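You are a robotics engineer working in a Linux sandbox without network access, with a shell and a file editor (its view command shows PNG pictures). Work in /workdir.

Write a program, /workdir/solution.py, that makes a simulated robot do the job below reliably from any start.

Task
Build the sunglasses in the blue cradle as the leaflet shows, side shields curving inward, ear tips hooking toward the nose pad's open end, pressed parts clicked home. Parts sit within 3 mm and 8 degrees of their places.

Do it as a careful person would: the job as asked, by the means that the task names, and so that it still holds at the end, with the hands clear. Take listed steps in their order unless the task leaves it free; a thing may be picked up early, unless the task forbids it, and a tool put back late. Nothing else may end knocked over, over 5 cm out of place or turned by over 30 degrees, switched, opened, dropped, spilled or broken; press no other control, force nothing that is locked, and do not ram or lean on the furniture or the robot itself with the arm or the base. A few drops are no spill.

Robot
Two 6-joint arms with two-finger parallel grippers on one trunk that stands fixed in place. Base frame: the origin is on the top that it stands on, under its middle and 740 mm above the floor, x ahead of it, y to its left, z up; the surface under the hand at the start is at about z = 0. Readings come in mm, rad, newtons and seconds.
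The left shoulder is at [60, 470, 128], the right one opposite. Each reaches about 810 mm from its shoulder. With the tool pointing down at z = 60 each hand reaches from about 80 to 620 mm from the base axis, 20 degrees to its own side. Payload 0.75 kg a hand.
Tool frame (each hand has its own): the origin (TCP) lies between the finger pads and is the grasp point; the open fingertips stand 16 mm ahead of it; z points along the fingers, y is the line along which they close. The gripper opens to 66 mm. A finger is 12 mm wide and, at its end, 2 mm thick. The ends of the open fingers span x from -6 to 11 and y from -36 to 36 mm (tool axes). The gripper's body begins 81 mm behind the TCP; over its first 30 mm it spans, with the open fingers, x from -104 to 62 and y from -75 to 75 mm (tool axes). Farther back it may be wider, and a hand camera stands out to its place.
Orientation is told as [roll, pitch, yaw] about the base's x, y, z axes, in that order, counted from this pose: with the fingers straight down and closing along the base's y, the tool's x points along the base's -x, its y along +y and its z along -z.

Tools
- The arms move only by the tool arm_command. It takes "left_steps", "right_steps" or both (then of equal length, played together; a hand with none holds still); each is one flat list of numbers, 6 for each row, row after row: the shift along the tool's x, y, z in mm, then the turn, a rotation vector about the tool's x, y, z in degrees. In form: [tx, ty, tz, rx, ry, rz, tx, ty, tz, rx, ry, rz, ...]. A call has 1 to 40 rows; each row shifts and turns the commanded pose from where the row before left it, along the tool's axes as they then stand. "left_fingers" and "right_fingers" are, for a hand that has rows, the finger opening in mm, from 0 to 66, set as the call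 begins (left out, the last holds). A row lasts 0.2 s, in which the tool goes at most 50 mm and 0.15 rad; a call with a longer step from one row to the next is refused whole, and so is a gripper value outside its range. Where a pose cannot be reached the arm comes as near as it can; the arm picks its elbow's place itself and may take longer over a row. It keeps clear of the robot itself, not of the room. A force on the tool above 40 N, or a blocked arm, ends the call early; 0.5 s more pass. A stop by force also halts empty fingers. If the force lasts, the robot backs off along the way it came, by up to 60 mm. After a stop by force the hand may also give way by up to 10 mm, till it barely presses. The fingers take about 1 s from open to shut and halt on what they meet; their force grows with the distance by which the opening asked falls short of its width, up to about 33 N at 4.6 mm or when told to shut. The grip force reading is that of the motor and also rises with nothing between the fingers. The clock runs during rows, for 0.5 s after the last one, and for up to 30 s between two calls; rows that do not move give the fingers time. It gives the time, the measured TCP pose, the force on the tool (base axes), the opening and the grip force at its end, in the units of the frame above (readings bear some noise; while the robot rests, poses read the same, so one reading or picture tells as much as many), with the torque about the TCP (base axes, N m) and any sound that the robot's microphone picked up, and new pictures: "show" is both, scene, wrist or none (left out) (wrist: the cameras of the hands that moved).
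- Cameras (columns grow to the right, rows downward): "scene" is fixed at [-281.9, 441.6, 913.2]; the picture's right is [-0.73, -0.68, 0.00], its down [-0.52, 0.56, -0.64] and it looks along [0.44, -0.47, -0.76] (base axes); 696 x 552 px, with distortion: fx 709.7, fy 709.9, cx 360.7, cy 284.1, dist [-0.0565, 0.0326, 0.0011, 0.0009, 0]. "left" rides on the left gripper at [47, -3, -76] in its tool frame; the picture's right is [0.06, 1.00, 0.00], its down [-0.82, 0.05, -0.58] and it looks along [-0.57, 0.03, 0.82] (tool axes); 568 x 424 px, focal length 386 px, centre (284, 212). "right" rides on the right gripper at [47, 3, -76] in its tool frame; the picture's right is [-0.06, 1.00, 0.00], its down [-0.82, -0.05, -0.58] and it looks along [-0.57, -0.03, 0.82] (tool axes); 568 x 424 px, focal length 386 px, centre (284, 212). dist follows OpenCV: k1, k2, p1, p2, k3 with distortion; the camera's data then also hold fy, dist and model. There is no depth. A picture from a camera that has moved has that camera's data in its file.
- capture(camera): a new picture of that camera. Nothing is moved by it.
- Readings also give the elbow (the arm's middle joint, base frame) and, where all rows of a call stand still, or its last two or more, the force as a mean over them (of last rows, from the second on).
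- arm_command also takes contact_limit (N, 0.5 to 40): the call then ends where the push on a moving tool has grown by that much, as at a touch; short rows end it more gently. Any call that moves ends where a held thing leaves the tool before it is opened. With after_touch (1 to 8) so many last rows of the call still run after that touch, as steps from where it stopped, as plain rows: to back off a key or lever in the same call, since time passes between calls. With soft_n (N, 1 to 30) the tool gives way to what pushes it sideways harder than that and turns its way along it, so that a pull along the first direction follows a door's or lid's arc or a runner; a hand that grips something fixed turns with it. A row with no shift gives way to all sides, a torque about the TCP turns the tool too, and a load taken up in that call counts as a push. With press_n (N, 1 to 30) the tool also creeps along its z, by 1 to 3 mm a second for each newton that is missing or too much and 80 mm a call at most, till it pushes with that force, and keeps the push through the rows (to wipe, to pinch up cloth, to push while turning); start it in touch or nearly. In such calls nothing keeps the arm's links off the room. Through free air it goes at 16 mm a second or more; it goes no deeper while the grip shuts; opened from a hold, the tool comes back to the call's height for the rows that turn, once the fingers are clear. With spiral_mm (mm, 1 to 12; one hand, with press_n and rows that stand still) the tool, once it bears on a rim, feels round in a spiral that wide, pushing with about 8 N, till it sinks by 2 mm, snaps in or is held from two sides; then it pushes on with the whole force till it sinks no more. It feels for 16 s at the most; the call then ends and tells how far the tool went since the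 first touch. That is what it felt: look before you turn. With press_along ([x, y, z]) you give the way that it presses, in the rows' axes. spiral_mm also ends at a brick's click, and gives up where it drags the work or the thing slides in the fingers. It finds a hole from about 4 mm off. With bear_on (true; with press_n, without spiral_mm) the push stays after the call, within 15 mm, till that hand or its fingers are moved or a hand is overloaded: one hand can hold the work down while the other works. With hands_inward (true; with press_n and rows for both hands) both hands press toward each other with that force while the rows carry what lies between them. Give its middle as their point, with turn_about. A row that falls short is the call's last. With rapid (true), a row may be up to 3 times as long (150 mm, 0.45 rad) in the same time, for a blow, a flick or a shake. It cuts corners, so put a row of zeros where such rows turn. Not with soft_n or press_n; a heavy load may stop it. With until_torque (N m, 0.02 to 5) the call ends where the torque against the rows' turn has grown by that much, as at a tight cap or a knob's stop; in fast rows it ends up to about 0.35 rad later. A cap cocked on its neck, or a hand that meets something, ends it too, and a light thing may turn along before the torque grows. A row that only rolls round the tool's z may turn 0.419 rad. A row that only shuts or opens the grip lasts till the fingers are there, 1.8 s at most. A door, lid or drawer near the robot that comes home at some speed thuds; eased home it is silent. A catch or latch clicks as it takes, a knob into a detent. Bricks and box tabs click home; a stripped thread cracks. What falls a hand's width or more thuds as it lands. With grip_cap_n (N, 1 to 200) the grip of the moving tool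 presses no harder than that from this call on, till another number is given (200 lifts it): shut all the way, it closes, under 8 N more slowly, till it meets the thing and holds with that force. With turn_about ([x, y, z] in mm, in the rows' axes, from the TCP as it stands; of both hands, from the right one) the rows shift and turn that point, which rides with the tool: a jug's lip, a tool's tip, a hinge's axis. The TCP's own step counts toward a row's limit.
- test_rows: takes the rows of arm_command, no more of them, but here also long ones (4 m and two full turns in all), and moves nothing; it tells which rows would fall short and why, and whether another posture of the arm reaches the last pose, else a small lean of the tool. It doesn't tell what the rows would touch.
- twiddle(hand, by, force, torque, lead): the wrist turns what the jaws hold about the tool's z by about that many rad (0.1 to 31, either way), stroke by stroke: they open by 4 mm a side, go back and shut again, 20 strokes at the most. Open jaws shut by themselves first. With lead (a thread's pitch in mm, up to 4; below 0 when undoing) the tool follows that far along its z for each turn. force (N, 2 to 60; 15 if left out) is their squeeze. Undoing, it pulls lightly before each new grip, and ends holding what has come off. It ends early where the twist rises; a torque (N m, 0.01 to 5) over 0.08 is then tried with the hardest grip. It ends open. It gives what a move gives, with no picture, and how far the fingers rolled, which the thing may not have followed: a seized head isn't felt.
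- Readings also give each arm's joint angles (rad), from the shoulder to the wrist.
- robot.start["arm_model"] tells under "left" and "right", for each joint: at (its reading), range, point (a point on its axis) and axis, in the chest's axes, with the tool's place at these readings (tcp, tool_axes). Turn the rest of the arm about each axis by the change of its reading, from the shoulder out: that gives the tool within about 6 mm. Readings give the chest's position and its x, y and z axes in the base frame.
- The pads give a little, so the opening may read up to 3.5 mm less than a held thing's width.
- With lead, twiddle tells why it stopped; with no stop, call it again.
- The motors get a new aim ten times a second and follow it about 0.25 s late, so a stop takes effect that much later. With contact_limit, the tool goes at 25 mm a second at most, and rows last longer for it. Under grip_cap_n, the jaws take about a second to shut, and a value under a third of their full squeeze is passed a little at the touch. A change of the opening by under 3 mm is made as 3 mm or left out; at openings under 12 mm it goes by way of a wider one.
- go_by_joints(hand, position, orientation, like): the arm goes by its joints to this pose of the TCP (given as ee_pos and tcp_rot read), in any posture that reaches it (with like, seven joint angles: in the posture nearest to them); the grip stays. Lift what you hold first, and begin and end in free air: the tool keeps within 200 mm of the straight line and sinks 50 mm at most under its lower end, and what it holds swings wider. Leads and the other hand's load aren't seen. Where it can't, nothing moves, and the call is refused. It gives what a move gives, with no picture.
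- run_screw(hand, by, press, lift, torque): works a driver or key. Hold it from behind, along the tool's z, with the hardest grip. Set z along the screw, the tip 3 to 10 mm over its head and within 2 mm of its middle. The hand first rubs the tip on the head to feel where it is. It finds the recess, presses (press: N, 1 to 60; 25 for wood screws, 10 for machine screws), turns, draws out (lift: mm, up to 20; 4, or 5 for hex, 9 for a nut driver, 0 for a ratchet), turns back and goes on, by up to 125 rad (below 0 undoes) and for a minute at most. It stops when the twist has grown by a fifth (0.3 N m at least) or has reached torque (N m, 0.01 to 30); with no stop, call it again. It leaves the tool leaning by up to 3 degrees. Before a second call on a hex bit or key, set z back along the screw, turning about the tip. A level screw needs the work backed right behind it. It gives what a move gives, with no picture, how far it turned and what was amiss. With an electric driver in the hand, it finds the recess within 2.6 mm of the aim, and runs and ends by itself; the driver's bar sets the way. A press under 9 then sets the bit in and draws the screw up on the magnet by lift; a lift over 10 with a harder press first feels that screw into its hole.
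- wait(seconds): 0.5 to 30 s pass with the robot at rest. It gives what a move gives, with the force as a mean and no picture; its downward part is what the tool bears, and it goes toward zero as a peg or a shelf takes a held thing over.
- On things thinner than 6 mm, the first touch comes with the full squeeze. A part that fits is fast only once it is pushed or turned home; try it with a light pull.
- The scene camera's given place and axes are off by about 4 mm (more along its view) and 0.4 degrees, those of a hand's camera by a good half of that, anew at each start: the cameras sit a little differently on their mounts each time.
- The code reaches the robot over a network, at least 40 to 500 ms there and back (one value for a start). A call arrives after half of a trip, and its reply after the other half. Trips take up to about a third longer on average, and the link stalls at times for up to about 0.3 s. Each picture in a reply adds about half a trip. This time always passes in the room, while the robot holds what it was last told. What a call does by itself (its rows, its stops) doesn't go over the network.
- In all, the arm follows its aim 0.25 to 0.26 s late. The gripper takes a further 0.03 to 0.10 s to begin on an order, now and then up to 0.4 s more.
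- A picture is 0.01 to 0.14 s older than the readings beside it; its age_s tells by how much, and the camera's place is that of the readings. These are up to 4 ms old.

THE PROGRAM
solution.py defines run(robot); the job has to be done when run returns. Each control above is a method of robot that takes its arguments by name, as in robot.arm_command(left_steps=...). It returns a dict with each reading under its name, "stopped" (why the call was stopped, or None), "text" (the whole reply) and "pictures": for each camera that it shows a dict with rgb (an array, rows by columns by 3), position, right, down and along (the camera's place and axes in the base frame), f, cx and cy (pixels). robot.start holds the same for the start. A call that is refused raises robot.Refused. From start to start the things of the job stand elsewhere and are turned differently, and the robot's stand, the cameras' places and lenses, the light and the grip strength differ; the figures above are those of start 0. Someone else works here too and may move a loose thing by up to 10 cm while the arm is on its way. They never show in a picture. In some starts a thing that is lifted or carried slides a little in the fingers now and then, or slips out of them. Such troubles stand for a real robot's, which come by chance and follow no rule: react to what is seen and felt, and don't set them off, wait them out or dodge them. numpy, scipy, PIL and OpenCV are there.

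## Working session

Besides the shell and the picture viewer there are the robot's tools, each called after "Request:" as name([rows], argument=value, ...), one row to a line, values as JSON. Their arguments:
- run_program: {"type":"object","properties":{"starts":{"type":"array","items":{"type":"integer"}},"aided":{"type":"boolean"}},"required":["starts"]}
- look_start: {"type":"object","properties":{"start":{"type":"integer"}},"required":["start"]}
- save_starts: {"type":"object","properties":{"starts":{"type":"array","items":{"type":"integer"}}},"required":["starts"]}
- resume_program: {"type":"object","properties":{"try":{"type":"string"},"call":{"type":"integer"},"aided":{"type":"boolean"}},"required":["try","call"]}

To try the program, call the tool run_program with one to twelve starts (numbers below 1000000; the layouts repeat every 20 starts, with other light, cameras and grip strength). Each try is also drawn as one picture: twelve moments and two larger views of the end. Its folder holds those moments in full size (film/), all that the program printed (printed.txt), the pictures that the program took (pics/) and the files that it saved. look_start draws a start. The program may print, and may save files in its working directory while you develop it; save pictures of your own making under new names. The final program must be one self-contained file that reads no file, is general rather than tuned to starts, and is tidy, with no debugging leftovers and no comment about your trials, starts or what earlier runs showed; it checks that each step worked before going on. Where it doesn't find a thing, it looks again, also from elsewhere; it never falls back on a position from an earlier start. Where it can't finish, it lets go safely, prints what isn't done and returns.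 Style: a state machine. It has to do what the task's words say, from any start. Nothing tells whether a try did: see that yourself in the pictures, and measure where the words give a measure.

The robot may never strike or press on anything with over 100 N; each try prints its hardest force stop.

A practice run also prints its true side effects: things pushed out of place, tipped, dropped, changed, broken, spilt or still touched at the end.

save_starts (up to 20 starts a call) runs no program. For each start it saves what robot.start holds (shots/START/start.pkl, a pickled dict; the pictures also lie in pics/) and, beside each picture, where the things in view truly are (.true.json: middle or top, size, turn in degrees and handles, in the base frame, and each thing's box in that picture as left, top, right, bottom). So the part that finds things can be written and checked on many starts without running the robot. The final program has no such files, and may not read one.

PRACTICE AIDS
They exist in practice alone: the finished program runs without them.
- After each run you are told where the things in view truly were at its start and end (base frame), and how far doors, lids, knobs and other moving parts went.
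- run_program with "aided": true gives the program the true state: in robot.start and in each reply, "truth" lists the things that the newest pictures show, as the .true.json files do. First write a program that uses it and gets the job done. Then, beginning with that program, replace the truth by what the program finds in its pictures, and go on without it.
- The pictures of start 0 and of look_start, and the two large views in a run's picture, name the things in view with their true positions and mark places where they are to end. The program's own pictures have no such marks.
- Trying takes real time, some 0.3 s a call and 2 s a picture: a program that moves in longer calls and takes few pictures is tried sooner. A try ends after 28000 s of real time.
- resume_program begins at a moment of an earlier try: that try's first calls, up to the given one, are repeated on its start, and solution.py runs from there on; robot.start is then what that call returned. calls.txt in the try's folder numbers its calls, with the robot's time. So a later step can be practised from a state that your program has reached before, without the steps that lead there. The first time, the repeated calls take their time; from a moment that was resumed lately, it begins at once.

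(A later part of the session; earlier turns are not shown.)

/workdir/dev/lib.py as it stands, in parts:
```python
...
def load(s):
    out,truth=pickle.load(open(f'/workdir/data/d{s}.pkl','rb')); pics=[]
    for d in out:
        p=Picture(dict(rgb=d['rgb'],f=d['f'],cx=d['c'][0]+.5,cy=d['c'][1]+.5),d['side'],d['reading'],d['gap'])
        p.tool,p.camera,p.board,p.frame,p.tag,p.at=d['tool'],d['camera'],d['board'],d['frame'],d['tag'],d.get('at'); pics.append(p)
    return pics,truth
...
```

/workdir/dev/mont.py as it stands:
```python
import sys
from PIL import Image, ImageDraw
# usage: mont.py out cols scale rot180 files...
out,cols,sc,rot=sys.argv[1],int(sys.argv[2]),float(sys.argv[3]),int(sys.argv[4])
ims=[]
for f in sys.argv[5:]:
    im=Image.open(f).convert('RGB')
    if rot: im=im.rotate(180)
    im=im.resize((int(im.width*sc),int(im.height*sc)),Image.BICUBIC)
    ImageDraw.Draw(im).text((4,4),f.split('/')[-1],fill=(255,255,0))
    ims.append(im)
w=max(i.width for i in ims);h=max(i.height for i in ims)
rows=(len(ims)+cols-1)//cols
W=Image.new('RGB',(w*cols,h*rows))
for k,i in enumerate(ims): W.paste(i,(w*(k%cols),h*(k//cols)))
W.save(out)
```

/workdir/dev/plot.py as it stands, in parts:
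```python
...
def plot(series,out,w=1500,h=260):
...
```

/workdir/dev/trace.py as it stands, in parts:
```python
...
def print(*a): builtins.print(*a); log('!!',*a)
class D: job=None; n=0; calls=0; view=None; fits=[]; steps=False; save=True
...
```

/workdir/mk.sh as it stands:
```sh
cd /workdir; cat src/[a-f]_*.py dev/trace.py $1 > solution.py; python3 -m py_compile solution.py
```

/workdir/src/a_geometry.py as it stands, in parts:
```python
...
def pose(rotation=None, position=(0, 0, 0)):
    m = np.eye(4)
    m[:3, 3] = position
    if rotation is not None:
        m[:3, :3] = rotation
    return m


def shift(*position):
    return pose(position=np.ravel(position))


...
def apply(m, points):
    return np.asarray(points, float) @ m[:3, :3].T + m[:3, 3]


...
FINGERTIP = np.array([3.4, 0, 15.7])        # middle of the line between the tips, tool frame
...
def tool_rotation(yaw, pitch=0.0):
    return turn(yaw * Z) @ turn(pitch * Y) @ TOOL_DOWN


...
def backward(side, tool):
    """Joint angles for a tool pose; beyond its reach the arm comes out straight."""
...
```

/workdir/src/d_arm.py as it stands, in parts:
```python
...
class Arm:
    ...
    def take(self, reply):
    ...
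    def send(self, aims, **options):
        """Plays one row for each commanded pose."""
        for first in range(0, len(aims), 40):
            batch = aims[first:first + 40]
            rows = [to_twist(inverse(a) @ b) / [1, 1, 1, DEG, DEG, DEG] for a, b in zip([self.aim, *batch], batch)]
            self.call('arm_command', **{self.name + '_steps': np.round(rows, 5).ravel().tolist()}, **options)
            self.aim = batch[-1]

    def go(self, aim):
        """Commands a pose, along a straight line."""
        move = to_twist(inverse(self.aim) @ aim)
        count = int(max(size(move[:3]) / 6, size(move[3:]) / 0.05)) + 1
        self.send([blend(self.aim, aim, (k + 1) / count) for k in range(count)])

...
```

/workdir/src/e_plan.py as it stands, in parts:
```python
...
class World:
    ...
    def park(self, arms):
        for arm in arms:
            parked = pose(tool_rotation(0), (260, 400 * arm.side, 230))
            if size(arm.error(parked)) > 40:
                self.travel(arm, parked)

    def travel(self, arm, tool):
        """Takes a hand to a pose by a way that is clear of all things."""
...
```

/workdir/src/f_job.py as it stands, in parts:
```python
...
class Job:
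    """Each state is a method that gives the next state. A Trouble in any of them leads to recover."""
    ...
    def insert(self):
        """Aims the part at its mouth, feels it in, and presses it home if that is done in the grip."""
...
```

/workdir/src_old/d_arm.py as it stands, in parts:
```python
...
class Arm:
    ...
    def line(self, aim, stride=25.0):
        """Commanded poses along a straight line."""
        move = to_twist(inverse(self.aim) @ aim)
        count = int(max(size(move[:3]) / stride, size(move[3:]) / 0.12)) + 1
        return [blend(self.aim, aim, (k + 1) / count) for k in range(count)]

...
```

```bash
cd /workdir && head -120 runs/024_start0/log.txt | cut -c1-260; ls runs/024_start0 | head -70 | tr '\n' ' '
```

```text
== survey [left lens] t=0 call=0 cpu=0
 grip 66 -> 65.9
 anchor lag [2.98 0.44 -2.01 -0.32 0.16 0.09]
 anchored True [2.89 0.23 -2.2 -0.32 -0.07 -0.24]
 travel right to [179. -90. 260.] err [-0.7 1.2 1.5]
 pic 1 R True [(0, 0.97, 719)] board [187.75 -25.96] 0.5 frame [-0.04 0.2 0.04]
 travel right to [179. -270. 260.] err [0.4 -0.3 4.5]
 pic 2 R True [(0, 1.0, 259)] board [188.03 -24.94] 1.1 frame [-0.04 0.19 0.04]
 grip 66 -> 65.9
 anchor lag [3.02 -2.46 -3.86 0.8 0.82 0.41]
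 anchored True [2.99 -0.42 -5.05 1.09 -0.1 0.3 ]
 travel left to [179. 90. 260.] err [0.7 0.3 7.3]
 pic 3 L True [(0, 0.19, 455), (24, 0.89, 412)] board [193.55 -26.73] 0.4 frame [0. 0.05 0.02]
 travel left to [179. 270. 260.] err [0.8 -0.3 3.5]
 pic 4 L True [(0, 0.97, 88)] board [194.71 -28.35] 0.3 frame [0.03 0.04 0.02]
 grip 66 -> 65.9
 travel right to [217. -100. 251.] err [-0.3 0.1 9.8]
 pic 5 R True [(0, 0.93, 433)] board [195. -28.03] 0.3 frame [0.04 0.13 0.04]
 travel right to [98. -60. 155.] err [-0.4 1. 4.1]
 pic 6 R True [(0, 0.89, 583)] board [194.39 -27.71] 0.2 frame [0.08 0.13 0.04]
 travel right to [260. -400. 230.] err [3.3 -0.6 2. ]
 grip 66 -> 65.9
 travel left to [217. 100. 251.] err [0.2 -0.4 8.9]
 pic 7 L True [(0, 0.76, 309)] board [194.44 -27.92] 0.2 frame [0.09 0.08 0.01]
 travel left to [98. 60. 155.] err [2.6 -2.3 6.4]
 pic 8 L True [(0, 0.8, 439)] board [192.85 -27.51] 0.4 frame [0.12 -0.06 -0.01]
 travel left to [260. 400. 230.] err [-2.5 -1.9 0.9]
 leaflet [511.9 -64.04 0. 0. 0. 12. ]
== find [left lens] t=43 call=20 cpu=2
 sightings orange [array([264., 197., 17.]), array([282., 204., 5.])]
 grip 66 -> 65.9
 travel left to [204. 190. 144.] err [2.3 -4.4 5.8]
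 pic 9 L True [(0, 0.89, 161)] board [192.88 -27.92] 0.4 frame [0.12 -0.05 -0.01]
 travel left to [261. 282. 129.] err [3. 0.5 3.7]
 pic 10 L True [(0, 0.89, 347)] board [193.39 -28.85] 0.3 frame [0.11 -0.03 0. ]
 sightings orange [array([264., 196., 17.])]
 recognise orange [0, 9] 2 lead 0.15 (array([262.54, 194.94, 14.21]), 'tilt 3 yaw -1')
 sightings black [array([261., 65., 20.]), array([130., 39., 16.]), array([229., -151., 18.]), array([101., 105., 34.])]
 grip 66 -> 65.9
 travel left to [202. 69. 147.] err [2.1 -3.1 9. ]
 pic 11 L True [(0, 0.8, 379)] board [193.57 -28.93] 0.3 frame [0.18 -0.01 0. ]
 travel left to [274. 149. 132.] err [1.2 -1. 4.3]
 pic 12 L True [(0, 0.9, 604)] board [193.74 -29.18] 0.3 frame [0.13 -0. -0.01]
 sightings black [array([260., 67., 20.]), array([205., 56., 18.])]
 recognise black [9] 2 lead 0.64 (array([259.09, 64.77, 19.94]), 'tilt 0 yaw 137')
 sightings black [array([131., 39., 16.]), array([229., -151., 18.]), array([102., 105., 34.])]
 grip 66 -> 65.9
 travel left to [167. 115. 128.] err [1.6 -0.1 4.5]
 pic 13 L True [(0, 0.86, 571)] board [192.97 -28.65] 0.4 frame [0.12 -0.02 -0.01]
 travel left to [214. 23. 128.] err [1.5 -3.8 9.5]
 pic 14 L True [(0, 0.9, 556)] board [193.24 -28.65] 0.3 frame [0.1 -0.03 -0.01]
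 sightings black [array([128., 34., 13.]), array([-99., 75., 9.]), array([-79., 254., 9.]), array([223., 120., 21.])]
 recognise black [9] 2 lead 0.71 (array([129.47, 36.34, 19.95]), 'tilt 1 yaw 140')
== choose [left lens] t=84 call=32 cpu=12
 travel left to [260. 400. 230.] err [0.5 -0.8 2. ]
 plan left pinch [1. 0. 0.] 42 tilt 0>0 cost 3.5 
== pick [left lens] t=95 call=33 cpu=12
 grip 58 -> 58.1
 travel left to [118. 98. 79.] err [0.9 -5.3 6.4]
 lower left 0.4 err [0.19 0.24] rot [0.4 -0.15 0.11] n 5 F [0.5 -1.2 3.8] gap 58.1
 pic 15 L True [(0, 0.71, 409), (24, 0.87, 403)] board [192.49 -28.26] 0.4 frame [0.1 -0.03 -0.01]
 track brown moved [-0.17 -0. -0.43] [2.17 -0.34 0.45] at [-75.28 130.09 20.41] out 1.00/1.00 filled 0.90
 lower left -0.0 err [0.28 0.5 ] rot [-0.06 -0.21 -0.15] n 5 F [-0.7 6.1 1.6] gap 58.1
 pic 16 L True [(0, 0.9, 285)] board [192.38 -28.22] 0.4 frame [0.11 -0.03 -0.01]
 track brown moved [0.07 0.37 0.09] [-0.52 0.09 0.77] at [-75.21 130.44 20.48] out 1.00/1.00 filled 0.93
 lower left 0.3 err [0.41 0.42] rot [0.02 0.14 0.18] n 6 F [0.4 -3.5 5.5] gap 58.1
 grip 0 -> 40.6
== lift [left lens] t=124 call=55 cpu=13
 pic 17 L True [(0, 0.92, 141)] board [192.25 -28.17] 0.4 frame [0.12 -0.01 -0.01]
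 track brown moved [0.05 -0.42 0.17] [0.14 0.42 -0.07] at [-74.66 130.19 20.53] out 1.00/1.00 filled 0.94
 rise 30 n 7 worst [0.86 1.36] gap 40.6
 pic 18 L True [(0, 0.88, 297)] board [192.57 -28.27] 0.4 frame [0.2 -0.23 -0. ]
 track brown moved [0.02 -0.06 -0.16] [-0.6 0.08 0.09] at [-74.63 128.39 52. ] out 0.97/0.99 filled 0.99
== carry [left lens] t=134 call=64 cpu=14
 travel left to [192. 2. 91.] err [-0.3 -5.2 11. ]
== insert [left lens] t=137 call=66 cpu=14
 lower left -3.1 err [-0.28 -2.02] rot [0.03 0.04 0.23] n 8 F [-2.4 9.8 0.7] gap 40.6
 pic 19 L True [(0, 0.88, 382)] board [192.51 -28.5 ] 0.4 frame [0.11 -0.08 -0.03]
 track brown moved [0. -0.01 -0.08] [-0.22 -0.05 0.26] at [1.11 35.56 39.17] out 0.94/0.94 filled 0.99
 lower left -0.0 err [0.91 0.7 ] rot [-0.15 0.39 0.06] n 5 F [1.4 -4.9 5.6] gap 40.6
 pic 20 L True [(0, 0.86, 348)] board [192.55 -28.61] 0.4 frame [0.04 -0.02 -0.02]
 track brown moved [-0. 0.05 0.11] [0.15 0.07 -0.39] at [-0.83 33.59 29.67] out 0.90/0.92 filled 0.99
 lower left -0.7 err [-0.97 -0.72] rot [-0.49 0.17 0.79] n 4 F [-0.5 2.7 2.9] gap 40.6
 steps 0.8,0.5,-3.3/5 0.3,-0.5,-0.9/4 -0.6,-0.1,-0.7/5 -1.0,-0.7,0.7/3
 lower left 0.1 err [-0.78 -0.44] rot [-0.55 0.17 0.79] n 1 F [-0.8 3.3 5.5] gap 40.6
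 steps -0.8,-0.4,-0.1/6
 lower left 0.1 err [-0.78 -0.44] rot [-0.55 0.17 0.79] n 0 F [-0.8 3.3 5.5] gap 40.6
 grip 48 -> 47.6
 rise 30 n 7 worst [1.97 1.64] gap 47.6
== check [left lens] t=167 call=94 cpu=14
 pic 21 L True [(0, 0.86, 454)] board [192.68 -28.46] 0.4 frame [0.4 0.36 0.41]
 track brown moved [0.02 -0.23 -0.25] [1.07 -0.11 -0.49] at [0.02 33.81 20.75] out 1.00/1.00 filled 0.97
== press [left lens] t=168 call=95 cpu=15
 grip 0 -> 0.0
 travel left to [193. 3. 83.] err [-0. -4.4 13.1]
 lower left -0.1 err [0.03 0.29] rot [0.25 0.23 0.04] n 13 F [-0.5 4.4 2.9] gap 0.0
 pic 22 L True [(0, 0.79, 155)] board [192.67 -28.65] 0.4 frame [0.27 0.47 0.48]
 lower left 0.4 err [0.29 -0.83] rot [0.34 0.23 0.1 ] n 4 F [1.1 -3.7 4. ] gap 0.0
 reply ['heard: snap']
 lower left 4.3 err [-0.14 0.28] rot [0.22 0.06 0.11] n 11 F [-1.6 3.3 6.6] gap 0.0
 steps 0.3,-0.4,-8.5/4 0.3,-0.5,-6.6/3 0.3,0.0,-5.6/7 -0.3,0.6,-5.6/9 -0.2,0.7,-5.5/8 -0.1,0.5,-5.5/9 -0.1,0.5,-5.4/10 -0.1,0.4,-5.3/15 -0.1,0.4,-5.2/16 0.1,0.4,-4.1/20 -0.1,0.3,-4.3/7
 rise 30 n 7 worst [0.99 1.1 ] gap 0.0
== check [left lens] t=211 call=134 cpu=15
== choose [left lens] t=211 call=134 cpu=15
 travel left to [260. 400. 230.] err [1.4 -1.1 4. ]
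 plan right pinch [1. 0. 0.] 42 tilt 0>0 cost 3.1 
== pick [right lens] t=216 call=135 cpu=15
 grip 58 -> 58.1
 travel right to [119. -156. 79.] err [-2.4 4. 3.7]
 lower left -0.3 err [0.88 -0.56] rot [0.2 -0.1 -0.21] n 4 F [-1.1 1.6 4.7] gap 58.1
 pic 23 R True [(0, 0.95, 371)] board [192.73 -27.33] 0.4 frame [0.47 0.04 0.29]
 track brown moved [-0.21 -0.19 -0.22] [-1.48 -0.11 -0.1 ] at [-76.33 -129.9 20.54] out 1.00/1.00 filled 0.98
 lower left 0.3 err [0.16 1.53] rot [0.18 0.04 0.03] n 3 F [-2.5 -7. 3. ] gap 58.1
 pic 24 R True [(0, 0.95, 300)] board [192.58 -27.37] 0.4 frame [0.53 -0.06 0.28]
 track brown moved [0.03 -0.25 0.1 ] [0.17 0.02 0.29] at [-76.35 -130.05 20.63] out 1.00/1.00 filled 0.99
 lower left -0.1 err [-0.21 -0.56] rot [-0.04 0.13 -0.03] n 6 F [-1.1 1.1 4.5] gap 58.1
 grip 0 -> 40.6
== lift [right lens] t=242 call=154 cpu=16
 pic 25 R True [(0, 0.93, 131)] board [192.51 -27.17] 0.4 frame [0.54 -0.13 0.27]
 track brown moved [0.07 0.37 0.25] [0.18 0.25 -0.07] at [-76.19 -130.12 20.69] out 0.91/0.93 filled 0.99
calls.txt film film.png log.txt o001_board.jpg o002_board.jpg o003_board.jpg o004_board.jpg o005_board.jpg o006_board.jpg o007_board.jpg o008_board.jpg o009_rec.jpg o010_rec.jpg o011_rec.jpg o012_rec.jpg o013_rec.jpg o014_rec.jpg o015_1brown.jpg o016_1brown.jpg o017_1brown.jpg o018_1brown.jpg o019_1brown.jpg o020_1brown.jpg o021_1brown.jpg o023_1brown.jpg o024_1brown.jpg o025_1brown.jpg o026_1brown.jpg o027_1brown.jpg o028_1brown.jpg o029_1brown.jpg o031_1brown.jpg o032_rec.jpg o033_rec.jpg o034_board.jpg o035_board.jpg o036_board.jpg o037_board.jpg o038_board.jpg o039_board.jpg o040_board.jpg o041_board.jpg o042_rec.jpg o043_rec.jpg o044_board.jpg o045_board.jpg o046_board.jpg o047_board.jpg o048_board.jpg o049_board.jpg o050_board.jpg o051_board.jpg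 o052_rec.jpg o053_rec.jpg o054_board.jpg o055_board.jpg o056_board.jpg o057_board.jpg o058_board.jpg o059_board.jpg o060_board.jpg o061_board.jpg o062_rec.jpg o063_rec.jpg o064_board.jpg o065_board.jpg o066_board.jpg o067_board.jpg o068_board.jpg 
```

```bash
cd /workdir && sed -n 121,160p runs/024_start0/log.txt | cut -c1-260; python3 dev/mont.py /tmp/a.jpg 3 0.6 0 runs/024_start0/o0{28,29,31,32,33,21}_*.jpg
```

```text
 rise 30 n 6 worst [0.3 2.12] gap 40.6
 pic 26 R True [(0, 0.91, 257)] board [192.35 -27.51] 0.4 frame [0.58 -0.32 0.23]
 track brown moved [0.01 -0. 0.02] [-0.05 0.02 0.08] at [-76.05 -129.11 52.11] out 0.91/0.91 filled 1.00
== carry [right lens] t=251 call=162 cpu=17
 travel right to [193. -59. 91.] err [0.9 4.9 8.3]
== insert [right lens] t=254 call=164 cpu=17
 lower left -1.0 err [0.28 1.01] rot [0.16 -0.02 0.45] n 7 F [1.4 3.8 2.6] gap 40.6
 pic 27 R True [(0, 0.89, 335)] board [192.58 -27.26] 0.4 frame [0.37 -0.43 0.29]
 track brown moved [-0.02 -0.04 0.17] [-0.27 -0.14 -0.13] at [-0. -35.17 40.15] out 0.94/0.94 filled 1.00
 lower left -0.5 err [-0.19 1.02] rot [-0.06 0.43 0.21] n 4 F [0.1 -1.5 4.5] gap 40.6
 pic 28 R True [(0, 0.92, 310)] board [192.59 -27.31] 0.4 frame [0.31 -0.43 0.29]
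 track brown moved [-0.02 -0.06 0.21] [-0.21 -0.27 -0.18] at [0.15 -34.94 29.42] out 0.97/0.97 filled 1.00
 lower left 0.2 err [0.37 1.26] rot [0.3 0.44 0.34] n 2 F [-1.9 -9.1 1.8] gap 40.6
 steps 0.3,1.1,-1.6/3 0.4,1.3,-0.2/2
 lower left 0.7 err [-0.77 -2.66] rot [-0.22 0.56 0.25] n 13 F [-1. -5.3 6. ] gap 40.6
 steps 0.3,1.1,-0.9/3 -0.1,-0.1,-0.9/4 -0.3,-0.5,-0.9/4 -0.3,-1.1,-0.9/6 -0.4,-1.6,-0.8/6 -0.4,-1.8,-0.6/6 -0.4,-2.0,-0.6/8 -0.5,-2.2,-0.5/11 -0.7,-2.5,-0.6/13 -0.7,-2.6,-0.6/11 -0.7,-2.6,-0.6/12 -0.7,-2.7,-0.6/13 -0.8,-2.7,-0.7/6
 lower left 0.6 err [-0.62 -2.55] rot [-0.56 0.57 0.4 ] n 7 F [-0.8 0.4 6.2] gap 40.6
 grip 48 -> 47.2
 rise 30 n 7 worst [2.8 1.4] gap 47.6
== check [right lens] t=299 call=207 cpu=18
 pic 29 R True [(0, 0.92, 406)] board [192.48 -26.97] 0.4 frame [-0.51 -0.56 -0.01]
 track brown moved [1.59 2.13 0.28] [1.85 -2.67 -0.15] at [1.7 -31.82 21.28] out 1.00/1.00 filled 1.00
== press [right lens] t=300 call=208 cpu=18
 grip 0 -> 0.0
 travel right to [192. -58. 83.] err [0.9 3.6 12.2]
 lower left 0.0 err [-0.06 0.19] rot [-0.31 0.19 0.31] n 7 F [0.1 -0.4 4.5] gap 0.0
 pic 30 R True [(0, 0.92, 144)] board [192.72 -26.92] 0.4 frame [-0.58 -0.55 -0.05]
 lower left -0.3 err [0.91 0.58] rot [-0.13 0.1 -0.36] n 3 F [-2. -6.3 0.9] gap 0.0
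 lower left 6.2 err [-0.39 -0.04] rot [0.12 0.1 0.16] n 16 F [-1.5 -3.9 9.8] gap 0.0
 steps 0.3,0.9,-8.4/4 -0.2,1.0,-6.5/5 -0.3,0.6,-6.3/8 -0.3,0.2,-6.4/10 -0.3,0.1,-6.3/14 -0.4,0.1,-6.2/13 -0.4,0.1,-6.2/17 -0.4,0.1,-6.1/18 -0.2,-0.0,-5.5/21 -0.3,-0.0,-5.5/24 -0.3,-0.0,-5.4/26 -0.2,-0.0,-5.4/29 -0.3,-0.0,-5.5/26 -0.1,-0.0,-5.5/30 -0.1,-0.1,-5.
 rise 30 n 7 worst [0.28 1.07] gap 0.0
 grip 66 -> 65.5
== check [right lens] t=345 call=246 cpu=19
 pic 31 R True [(0, 0.91, 458)] board [192.69 -26.77] 0.4 frame [-0.06 0.18 -0.01]
 track brown moved [1.7 2.41 0.22] [1.89 -2.95 0.42] at [1.82 -31.54 21.23] out 0.90/0.94 filled 1.00
 grip 66 -> 65.5
 travel right to [134. -74. 150.] err [0.5 4. 9.9]
 pic 32 R True [(0, 0.86, 507)] board [193.01 -26.88] 0.4 frame [0. 0.39 0.03]
 travel right to [217. -143. 135.] err [2.5 2.1 7.4]
 pic 33 R True [(0, 0.9, 735)] board [192.85 -26.77] 0.4 frame [-0.01 0.42 0.03]
```

View /tmp/a.jpg

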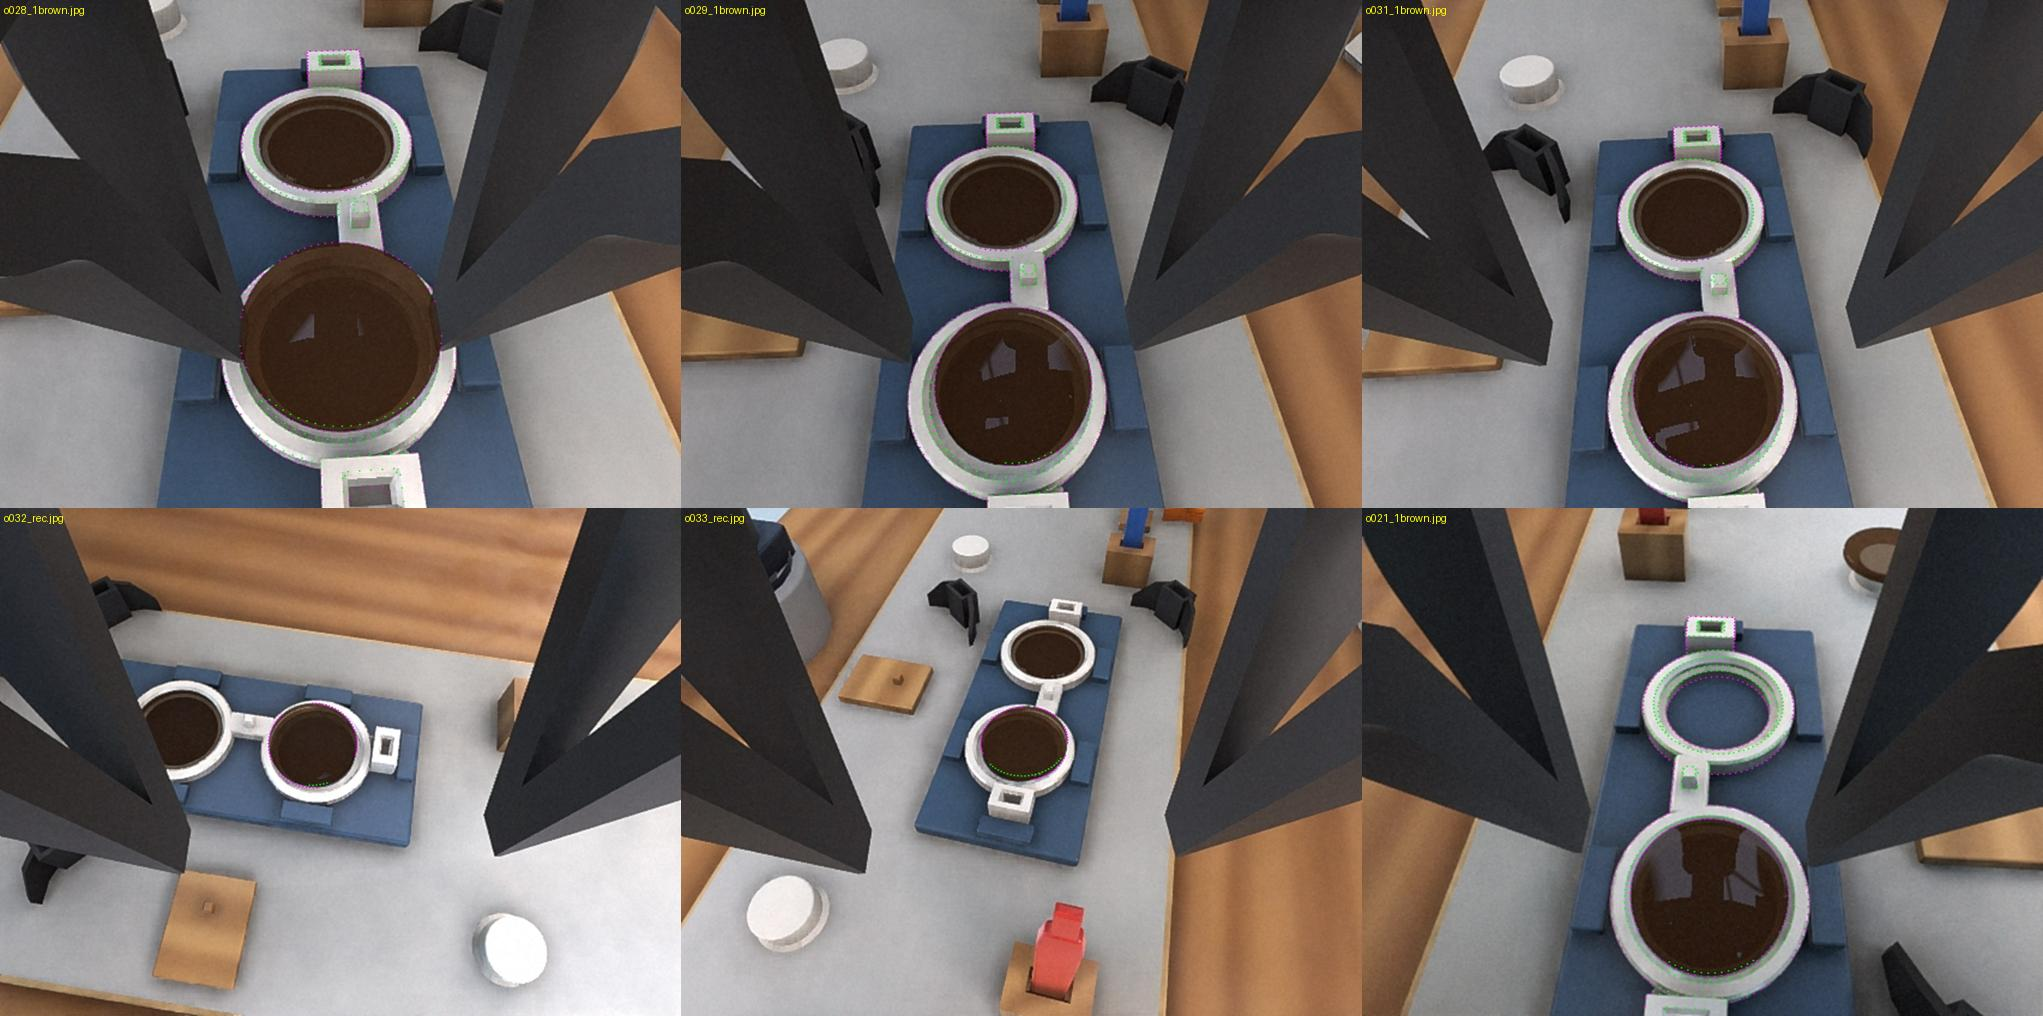

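```bash
cd /workdir && cat dev/plot.py; cat > /tmp/t.py <<'EOF'
import pickle,numpy as np,cv2
ims=[]
for run in ('022_start0','022_start21'):
  R=pickle.load(open(f'/workdir/runs/{run}/rec.pkl','rb'))
  for k in range(0,len(R),58):
    c=np.array([r[2] for r in R[k:k+58]]); q=np.array([r[3] for r in R[k:k+58]])
    row=[]
    for j in range(6):
        im=np.full((190,320,3),255,np.uint8); x=c[:,j]-c[0,j]; y=c[:,j]-q[:,j]
        sx=140/np.abs(x).max(); 
        for v in (-.01,0,.01): cv2.line(im,(0,int(95-v*4500)),(320,int(95-v*4500)),(200,200,200))
        P=np.c_[160+x*sx,95-y*4500].astype(int)
        for i in range(47): cv2.line(im,tuple(P[i].tolist()),tuple(P[i+1].tolist()),(255,0,0)); cv2.circle(im,tuple(P[i].tolist()),2,(255,0,0),-1)
        for i in range(48,58): cv2.circle(im,tuple(P[i].tolist()),3,(0,0,255) if c[i,j]>c[i-1,j] else (0,160,0),-1)
        cv2.putText(im,f'j{j} side {R[k][0]} {np.abs(x).max():.3f}',(3,12),0,.4,(0,0,0)); row.append(im)
    ims.append(np.hstack(row))
cv2.imwrite('/tmp/a.png',np.vstack(ims))
EOF
python3 /tmp/t.py
```

```text
import numpy as np,cv2
def plot(series,out,w=1500,h=260):
    ims=[]
    for name,ys in series:
        im=np.full((h,w,3),255,np.uint8); lo=min(np.min(y) for y in ys); hi=max(np.max(y) for y in ys)+1e-9
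        f=lambda v:int(h-10-(v-lo)/(hi-lo)*(h-20))
        st=10**np.floor(np.log10(hi-lo)); st=st/2 if (hi-lo)/st<3 else st
        for g in np.arange(np.ceil(lo/st)*st,hi,st): cv2.line(im,(0,f(g)),(w,f(g)),(220,220,220)); cv2.putText(im,f'{g:.3g}',(0,f(g)),0,.4,(0,0,0))
        for y,c in zip(ys,[(200,0,0),(0,0,220),(0,150,0),(150,0,150)]):
            P=np.array([(30+k*(w-40)/(len(y)-1),f(v)) for k,v in enumerate(y)],np.int32); cv2.polylines(im,[P],False,c,1,cv2.LINE_AA)
            for p in P: cv2.circle(im,tuple(int(v) for v in p),2,c,-1)
        cv2.putText(im,name,(40,15),0,.5,(0,0,0)); ims.append(im)
    cv2.imwrite(out,np.vstack(ims))
```

View /tmp/a.png

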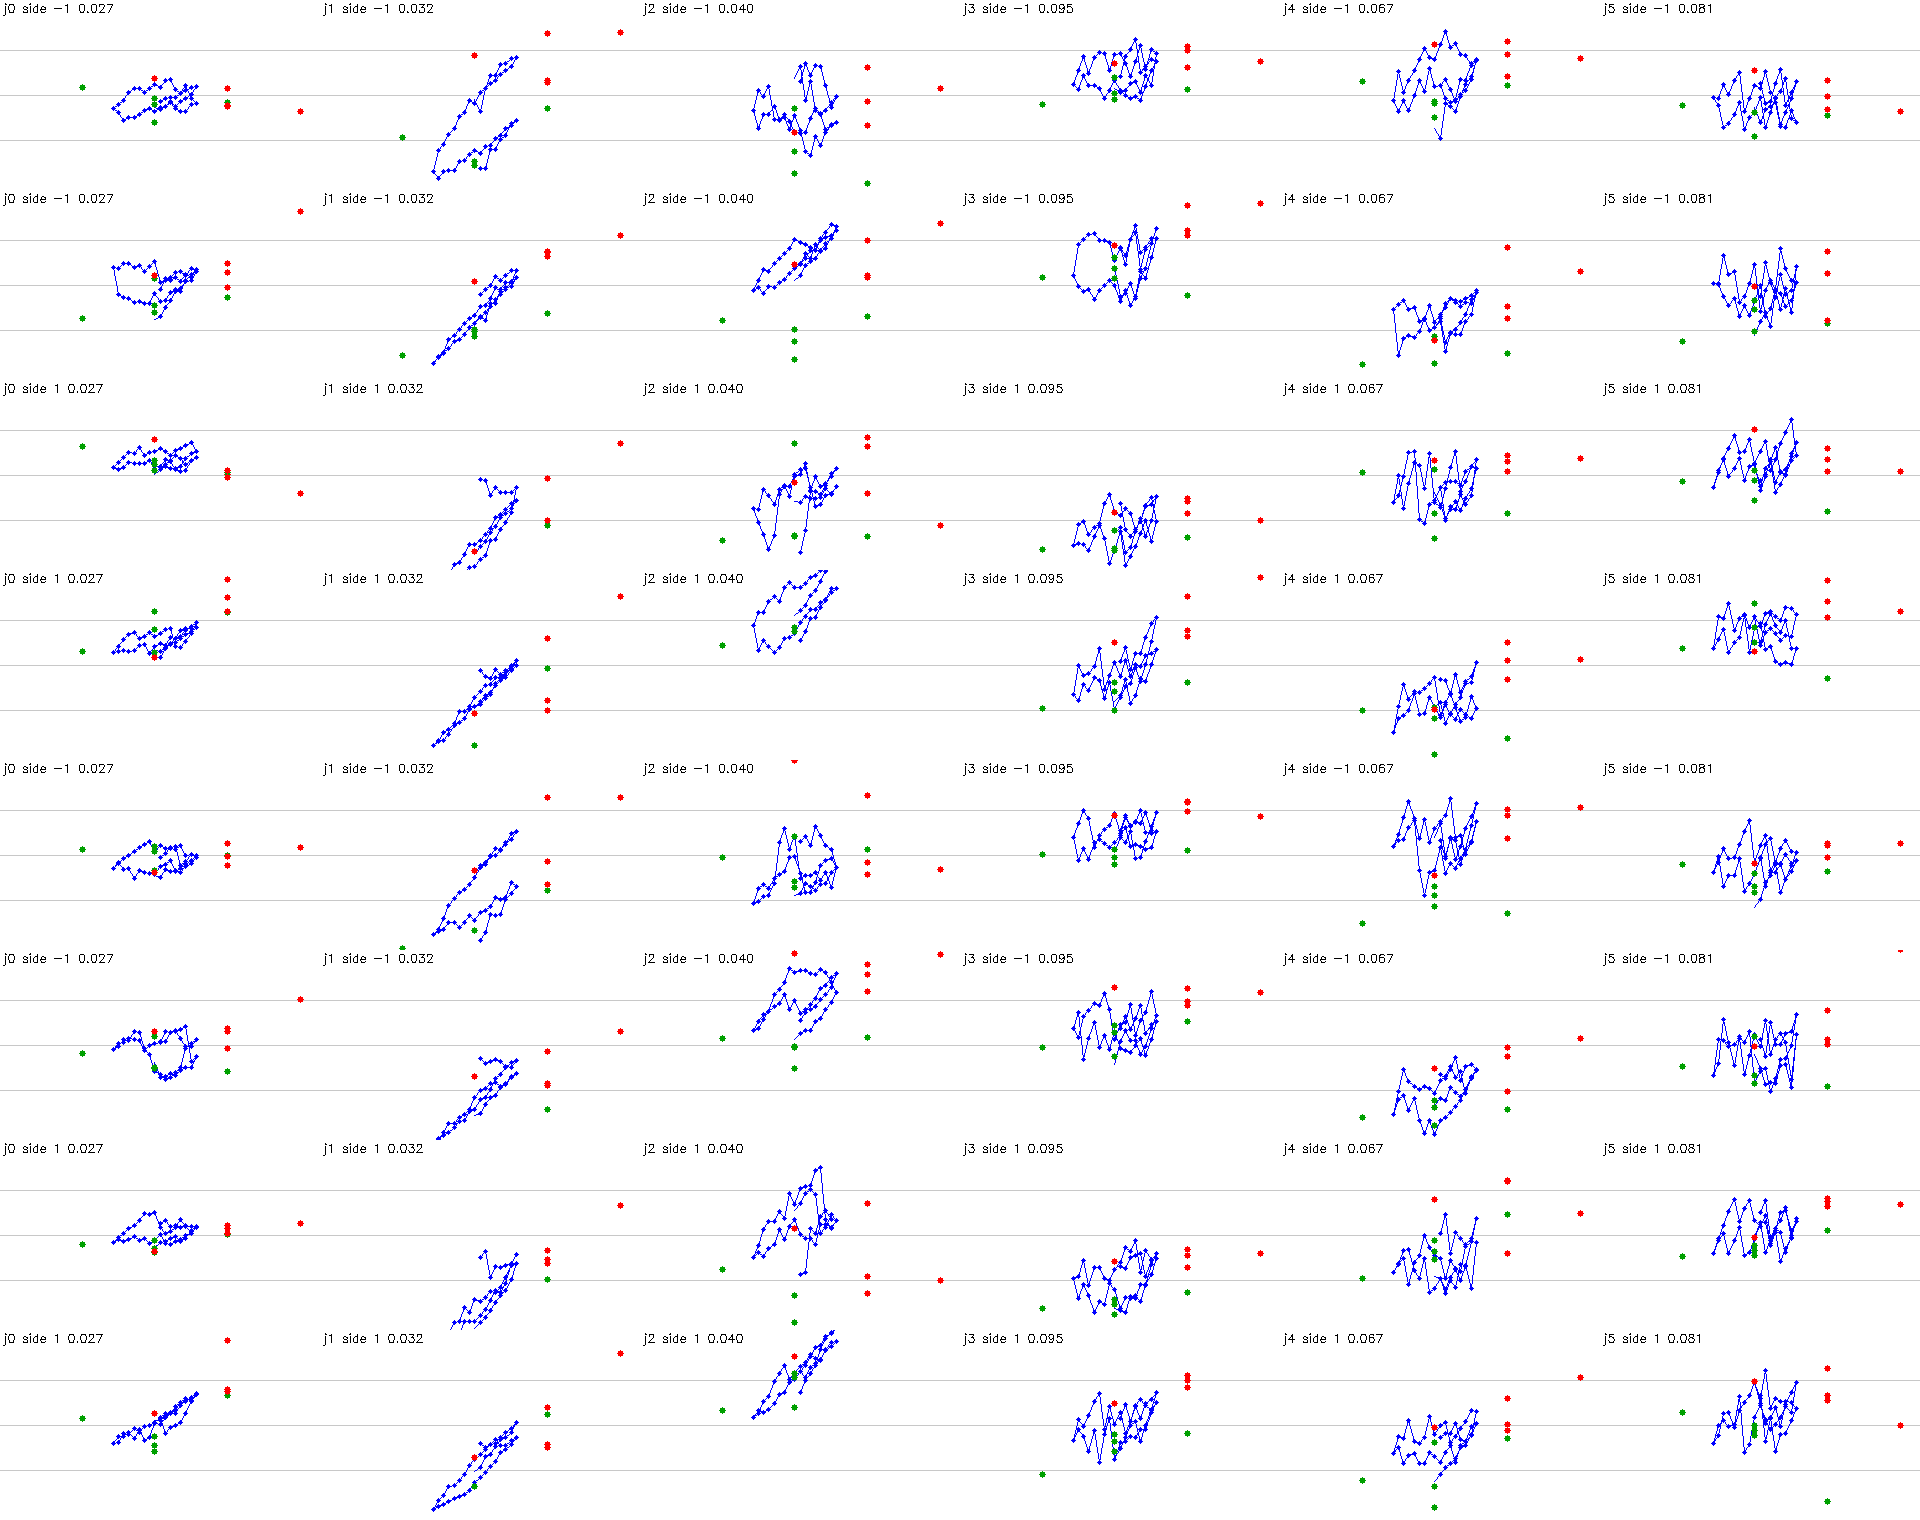

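```bash
cd /workdir && cat > /tmp/t.py <<'EOF'
import pickle,numpy as np,sys
sys.path.insert(0,'dev'); from plot import plot
R=pickle.load(open(f'/workdir/runs/022_start0/rec.pkl','rb'))
k=0
c=np.array([r[2] for r in R[k:k+48]]); q=np.array([r[3] for r in R[k:k+48]])
plot([(f'j{j}',[c[:,j],q[:,j]]) for j in range(6)],'/tmp/a.png',1200,180)
EOF
python3 /tmp/t.py; sed -n 1,12p runs/022_start0/calls.txt; python3 -c "
import pickle
s=pickle.load(open('/workdir/shots/0/start.pkl','rb')); print(s['text'][:1500]); print(s['arm_model']['left'])"
```

```text
1 2.5 s arm_command
2 3.4 s arm_command
3 4.4 s arm_command
4 5.4 s arm_command
5 6.3 s arm_command
6 7.3 s arm_command
7 8.2 s arm_command
8 9.2 s arm_command
9 10.1 s arm_command
10 11.1 s arm_command
11 12.0 s arm_command
12 13.0 s arm_command
time_s: 0.0
left_ee_pos: [365.1, 435.3, 273.2]
left_tcp_rot: [0.004, 0.014, 0.0]
left_force: [-0.8, 0.5, -0.1]
left_wrist_torque: [-0.03, -0.02, -0.01]
left_finger_gap: 65.9
left_grasp_force: 0.1
left_joint angles: [0.115, -0.155, 0.0, 1.593, -0.002, 1.717, 0.113]
left_elbow: [71.9, 469.1, 433.8]
right_ee_pos: [289.2, 1.2, 226.6]
right_tcp_rot: [-0.009, 0.005, 0.004]
right_force: [1.0, 1.5, 1.5]
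right_wrist_torque: [-0.08, 0.01, 0.04]
right_finger_gap: 65.9
right_grasp_force: 0.1
right_joint angles: [1.117, 0.798, 0.0, 0.321, 0.002, 2.033, 1.114]
right_elbow: [172.1, -240.0, 295.0]
chest position: [-0.0, 0.0, 128.0]
chest axes: [[1.0, 0.0004, 0.0], [-0.0004, 1.0, 0.0], [0.0, 0.0, 1.0]]
{'at': [0.11519, -0.15499, 0.0, 1.59401, -0.00227, 1.71723, 0.1131], 'range': [[-3.05433, 3.05433], [-1.81514, 1.22173], [0.0, 0.0], [0.03491, 3.10669], [-3.05433, 3.05433], [-1.8326, 2.19911], [-3.05433, 3.05433]], 'point': [[60.0, 470.0, -48.0], [60.0, 470.0, 0.0], [60.0, 470.0, 0.0], [72.5, 468.6, 305.6], [269.4, 445.8, 331.9], [367.9, 434.4, 345.0], [366.4, 434.8, 240.3]], 'axis': [[0.0, 0.0, -1.0], [0.115, 0.9934, 0.0], [0.0, 0.0, 0.0], [0.115, 0.9934, 0.0], [-0.9848, 0.114, -0.1313], [0.1147, 0.9934, 0.0023], [0.0145, -0.004, 0.9999]], 'slides': [False, False, False, False, False, False, False], 'tcp': [365.1, 435.2, 145.3], 'tool_axes': [[-0.9999, 0.0009, 0.0137], [0.001, 1.0, 0.004], [-0.0137, 0.004, -0.9999]]}
```

View /tmp/a.png

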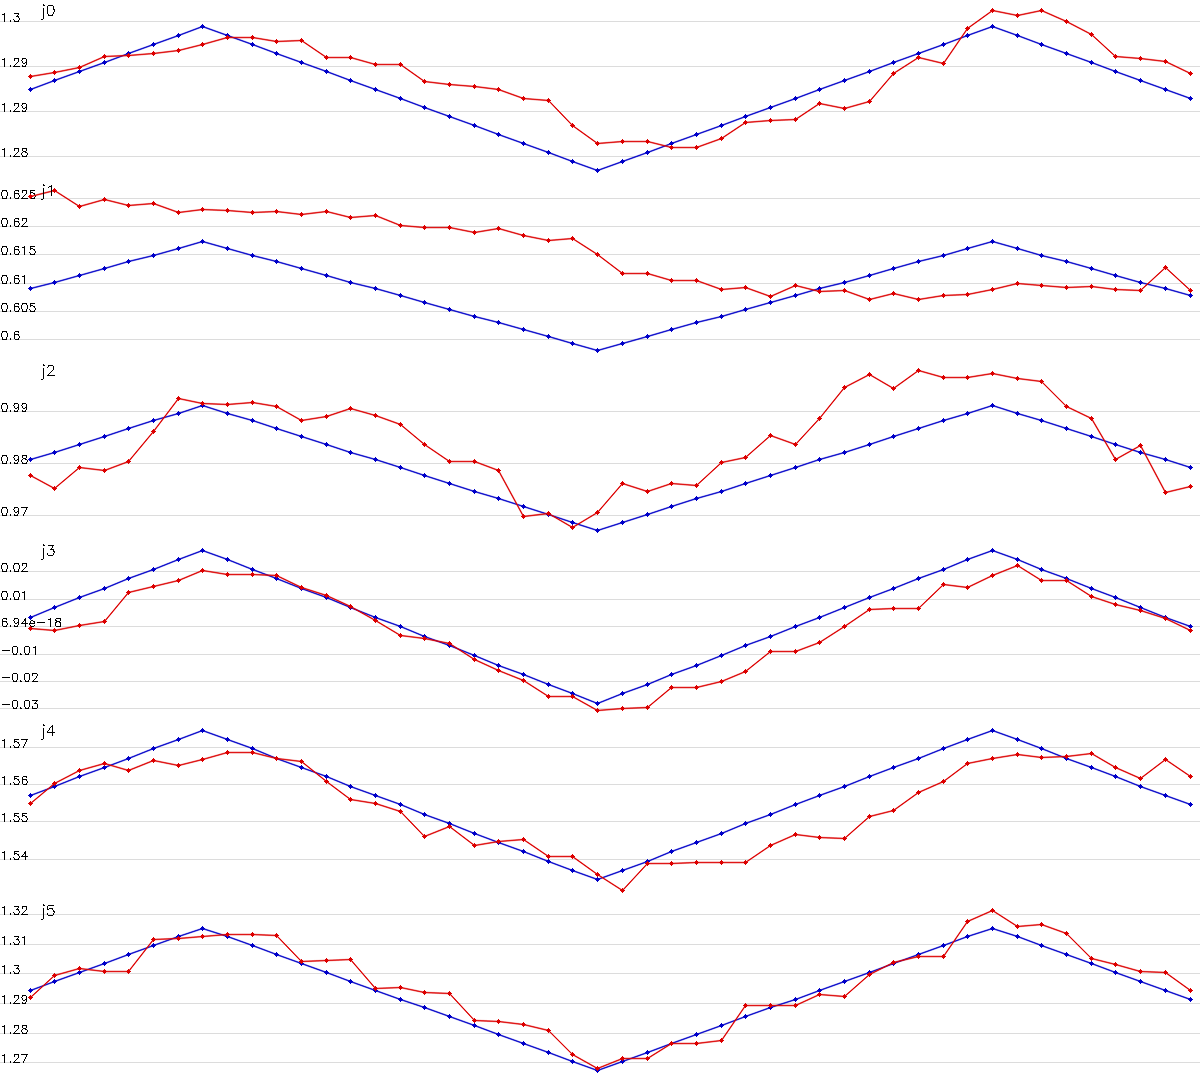

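```bash
cd /workdir && cat > dev/x1.py <<'EOF'
def run(robot):
    J=Job(robot); D.job=J; W=J.world; out=[]
    for a in W.arms[::-1]:
        def rec(tag): out.append((a.side,tag,a.reply['time_s'],a.aim.copy(),a.reading.copy(),np.array(a.reply[a.name+'_joint angles']),a.force.copy()))
        def home():
            W.travel(a,pose(tool_rotation(-a.side*1.2),(200,60*a.side,230))); a.go(shift(0,0,-30)@a.aim); rec('home')
        def steps(tag,n,d,rows,**k):
            for i in range(n): a.send([shift(0,0,-d*(r+1)/rows)@a.aim for r in range(rows)],**k); rec(tag)
        home(); steps('zero',10,0,1)
        for i in range(6): a.take(robot.wait(seconds=1)); rec('wait')
        steps('0.1',20,.1,1); steps('zero',4,0,1); steps('1',30,1,1); steps('zero',4,0,1)
        home(); steps('5/1',15,5,1); home(); steps('5/5',15,5,5); home(); steps('5/25',15,5,25); home(); steps('5/1c',15,5,1,contact_limit=30)
        W.park([a])
    pickle.dump(out,open('rec.pkl','wb'))
EOF
sh mk.sh dev/x1.py
```

```text
(no output)
```

Request:
run_program(starts=[0], aided=true)

```text
start 0: the program ran to its end; ended at 487 s after 292 calls; force stops 0; side effects: none; picture: runs/025_start0/film.png
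truly, at the start (base frame, mm): black side shield middle [132.0, 35.0, 20.0], turned 50.0 degrees; black side shield middle [261.0, 64.0, 20.0], turned 47.0 degrees; brown lens middle [120.0, 100.0, 23.0], turned -90.0 degrees; red temple arm middle [230.0, -163.0, 59.0], turned -90.0 degrees; yellow ear tip middle [222.0, 175.0, 39.0], turned -90.0 degrees; brown lens middle [120.0, -160.0, 23.0], turned -90.0 degrees; blue temple arm middle [230.0, 107.0, 59.0], turned -90.0 degrees; green ear tip middle [222.0, -235.0, 39.0], turned -90.0 degrees; orange nose pad middle [265.0, 193.0, 14.0], turned -91.0 degrees; white frame front middle [195.0, -30.0, 24.0], turned -90.0 degrees; sunglasses board middle [175.0, -30.0, 17.0], turned -90.0 degrees; sunglasses leaflet middle [514.0, -69.0, 133.0], turned -79.0 degrees
truly, at the end (base frame, mm): black side shield middle [132.0, 35.0, 20.0], turned 50.0 degrees; black side shield middle [261.0, 64.0, 20.0], turned 47.0 degrees; brown lens middle [120.0, 100.0, 23.0], turned -90.0 degrees; red temple arm middle [230.0, -163.0, 59.0], turned -90.0 degrees; yellow ear tip middle [222.0, 175.0, 39.0], turned -90.0 degrees; brown lens middle [120.0, -160.0, 23.0], turned -90.0 degrees; blue temple arm middle [230.0, 107.0, 59.0], turned -90.0 degrees; green ear tip middle [222.0, -235.0, 39.0], turned -90.0 degrees; orange nose pad middle [265.0, 193.0, 14.0], turned -91.0 degrees; white frame front middle [195.0, -30.0, 24.0], turned -90.0 degrees; sunglasses board middle [175.0, -30.0, 17.0], turned -90.0 degrees; sunglasses leaflet middle [514.0, -69.0, 133.0], turned -79.0 degrees
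```

```bash
cd /workdir && cat > /tmp/t.py <<'EOF'
exec(open('/workdir/dev/lib.py').read())
sys.path.insert(0,'dev'); from plot import plot
R=pickle.load(open(f'/workdir/runs/025_start0/rec.pkl','rb'))
ser=[]
for side in (-1,1):
    r=[x for x in R if x[0]==side]
    lag=np.array([apply(x[4],FINGERTIP)-apply(x[3],FINGERTIP) for x in r]); d=np.diff(lag,axis=0)
    jl=np.array([backward(side,x[4])-backward(side,x[3]) for x in r]); dj=np.diff(jl,axis=0)
    k=0
    for tag,g in itertools.groupby(r[1:],key=lambda x:x[1]):
        n=len(list(g))
        if tag!='home': print(side,tag,n,'step noise xyz',d[k:k+n].std(0),'joints mrad',dj[k:k+n].std(0)*1000,'spread',lag[k+1:k+n+1].std(0))
        k+=n
    ser+=[(f'{side} xyz',list(lag.T)),(f'{side} j012',list(jl.T[:3]*1000))]
plot(ser,'/tmp/a.png',1500,220)
EOF
python3 /tmp/t.py
```

```text
-1 zero 10 step noise xyz [0.03 0.06 0.05] joints mrad [0.28 0.52 0.76 0.59 0.8  0.29] spread [0.05 0.09 0.2 ]
-1 wait 6 step noise xyz [0.   0.05 0.05] joints mrad [0.04 0.16 0.28 0.   0.18 0.04] spread [0.   0.04 0.07]
-1 0.1 20 step noise xyz [0.05 0.08 0.04] joints mrad [0.22 0.4  0.6  0.43 0.74 0.48] spread [0.05 0.19 0.45]
-1 zero 4 step noise xyz [0.04 0.12 0.04] joints mrad [0.18 0.46 0.65 0.4  1.1  0.18] spread [0.05 0.08 0.16]
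-1 1 30 step noise xyz [0.17 0.42 0.73] joints mrad [0.28 0.67 2.79 0.17 1.84 0.6 ] spread [0.3  0.43 0.97]
-1 zero 4 step noise xyz [0.11 0.17 0.14] joints mrad [0.17 1.03 1.25 0.03 1.23 0.17] spread [0.09 0.01 0.29]
-1 5/1 15 step noise xyz [0.18 0.45 0.71] joints mrad [0.41 1.3  3.32 0.03 2.25 0.46] spread [0.18 0.5  1.06]
-1 5/5 15 step noise xyz [0.17 0.38 0.66] joints mrad [0.35 1.51 3.19 0.49 2.52 0.41] spread [0.2  0.42 3.54]
-1 5/25 15 step noise xyz [0.23 0.45 1.02] joints mrad [0.41 1.37 3.27 0.51 3.26 0.4 ] spread [0.23 0.52 2.51]
-1 5/1c 15 step noise xyz [0.28 0.58 0.91] joints mrad [0.72 1.65 3.64 0.08 2.24 0.89] spread [0.28 0.83 3.34]
1 zero 10 step noise xyz [0.13 0.06 0.07] joints mrad [0.3  0.16 0.39 0.01 0.26 0.3 ] spread [0.19 0.24 0.1 ]
1 wait 6 step noise xyz [0.   0.05 0.05] joints mrad [0.03 0.17 0.17 0.   0.12 0.03] spread [0.   0.1  0.07]
1 0.1 20 step noise xyz [0.12 0.14 0.06] joints mrad [0.26 0.41 0.65 0.55 1.13 0.27] spread [0.21 0.21 0.57]
1 zero 4 step noise xyz [0.   0.03 0.05] joints mrad [0.01 0.77 1.03 0.04 1.12 0.01] spread [0.   0.09 0.07]
1 1 30 step noise xyz [0.16 0.29 0.61] joints mrad [0.26 0.65 2.47 0.06 2.31 0.26] spread [0.15 0.27 0.96]
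1 zero 4 step noise xyz [0.09 0.06 0.04] joints mrad [0.15 0.87 1.13 0.04 1.11 0.15] spread [0.1  0.14 0.26]
1 5/1 15 step noise xyz [0.3  0.51 0.92] joints mrad [0.5  1.69 3.2  0.37 2.46 0.81] spread [0.38 0.41 2.71]
1 5/5 15 step noise xyz [0.18 0.71 1.27] joints mrad [0.36 1.21 4.65 0.48 3.15 0.87] spread [0.27 0.43 2.8 ]
1 5/25 15 step noise xyz [0.41 0.76 1.17] joints mrad [0.65 2.   4.78 0.55 2.98 0.98] spread [0.36 0.49 2.88]
1 5/1c 15 step noise xyz [0.33 0.51 1.1 ] joints mrad [0.7  1.15 3.3  0.47 2.15 0.61] spread [0.56 0.4  4.65]
```

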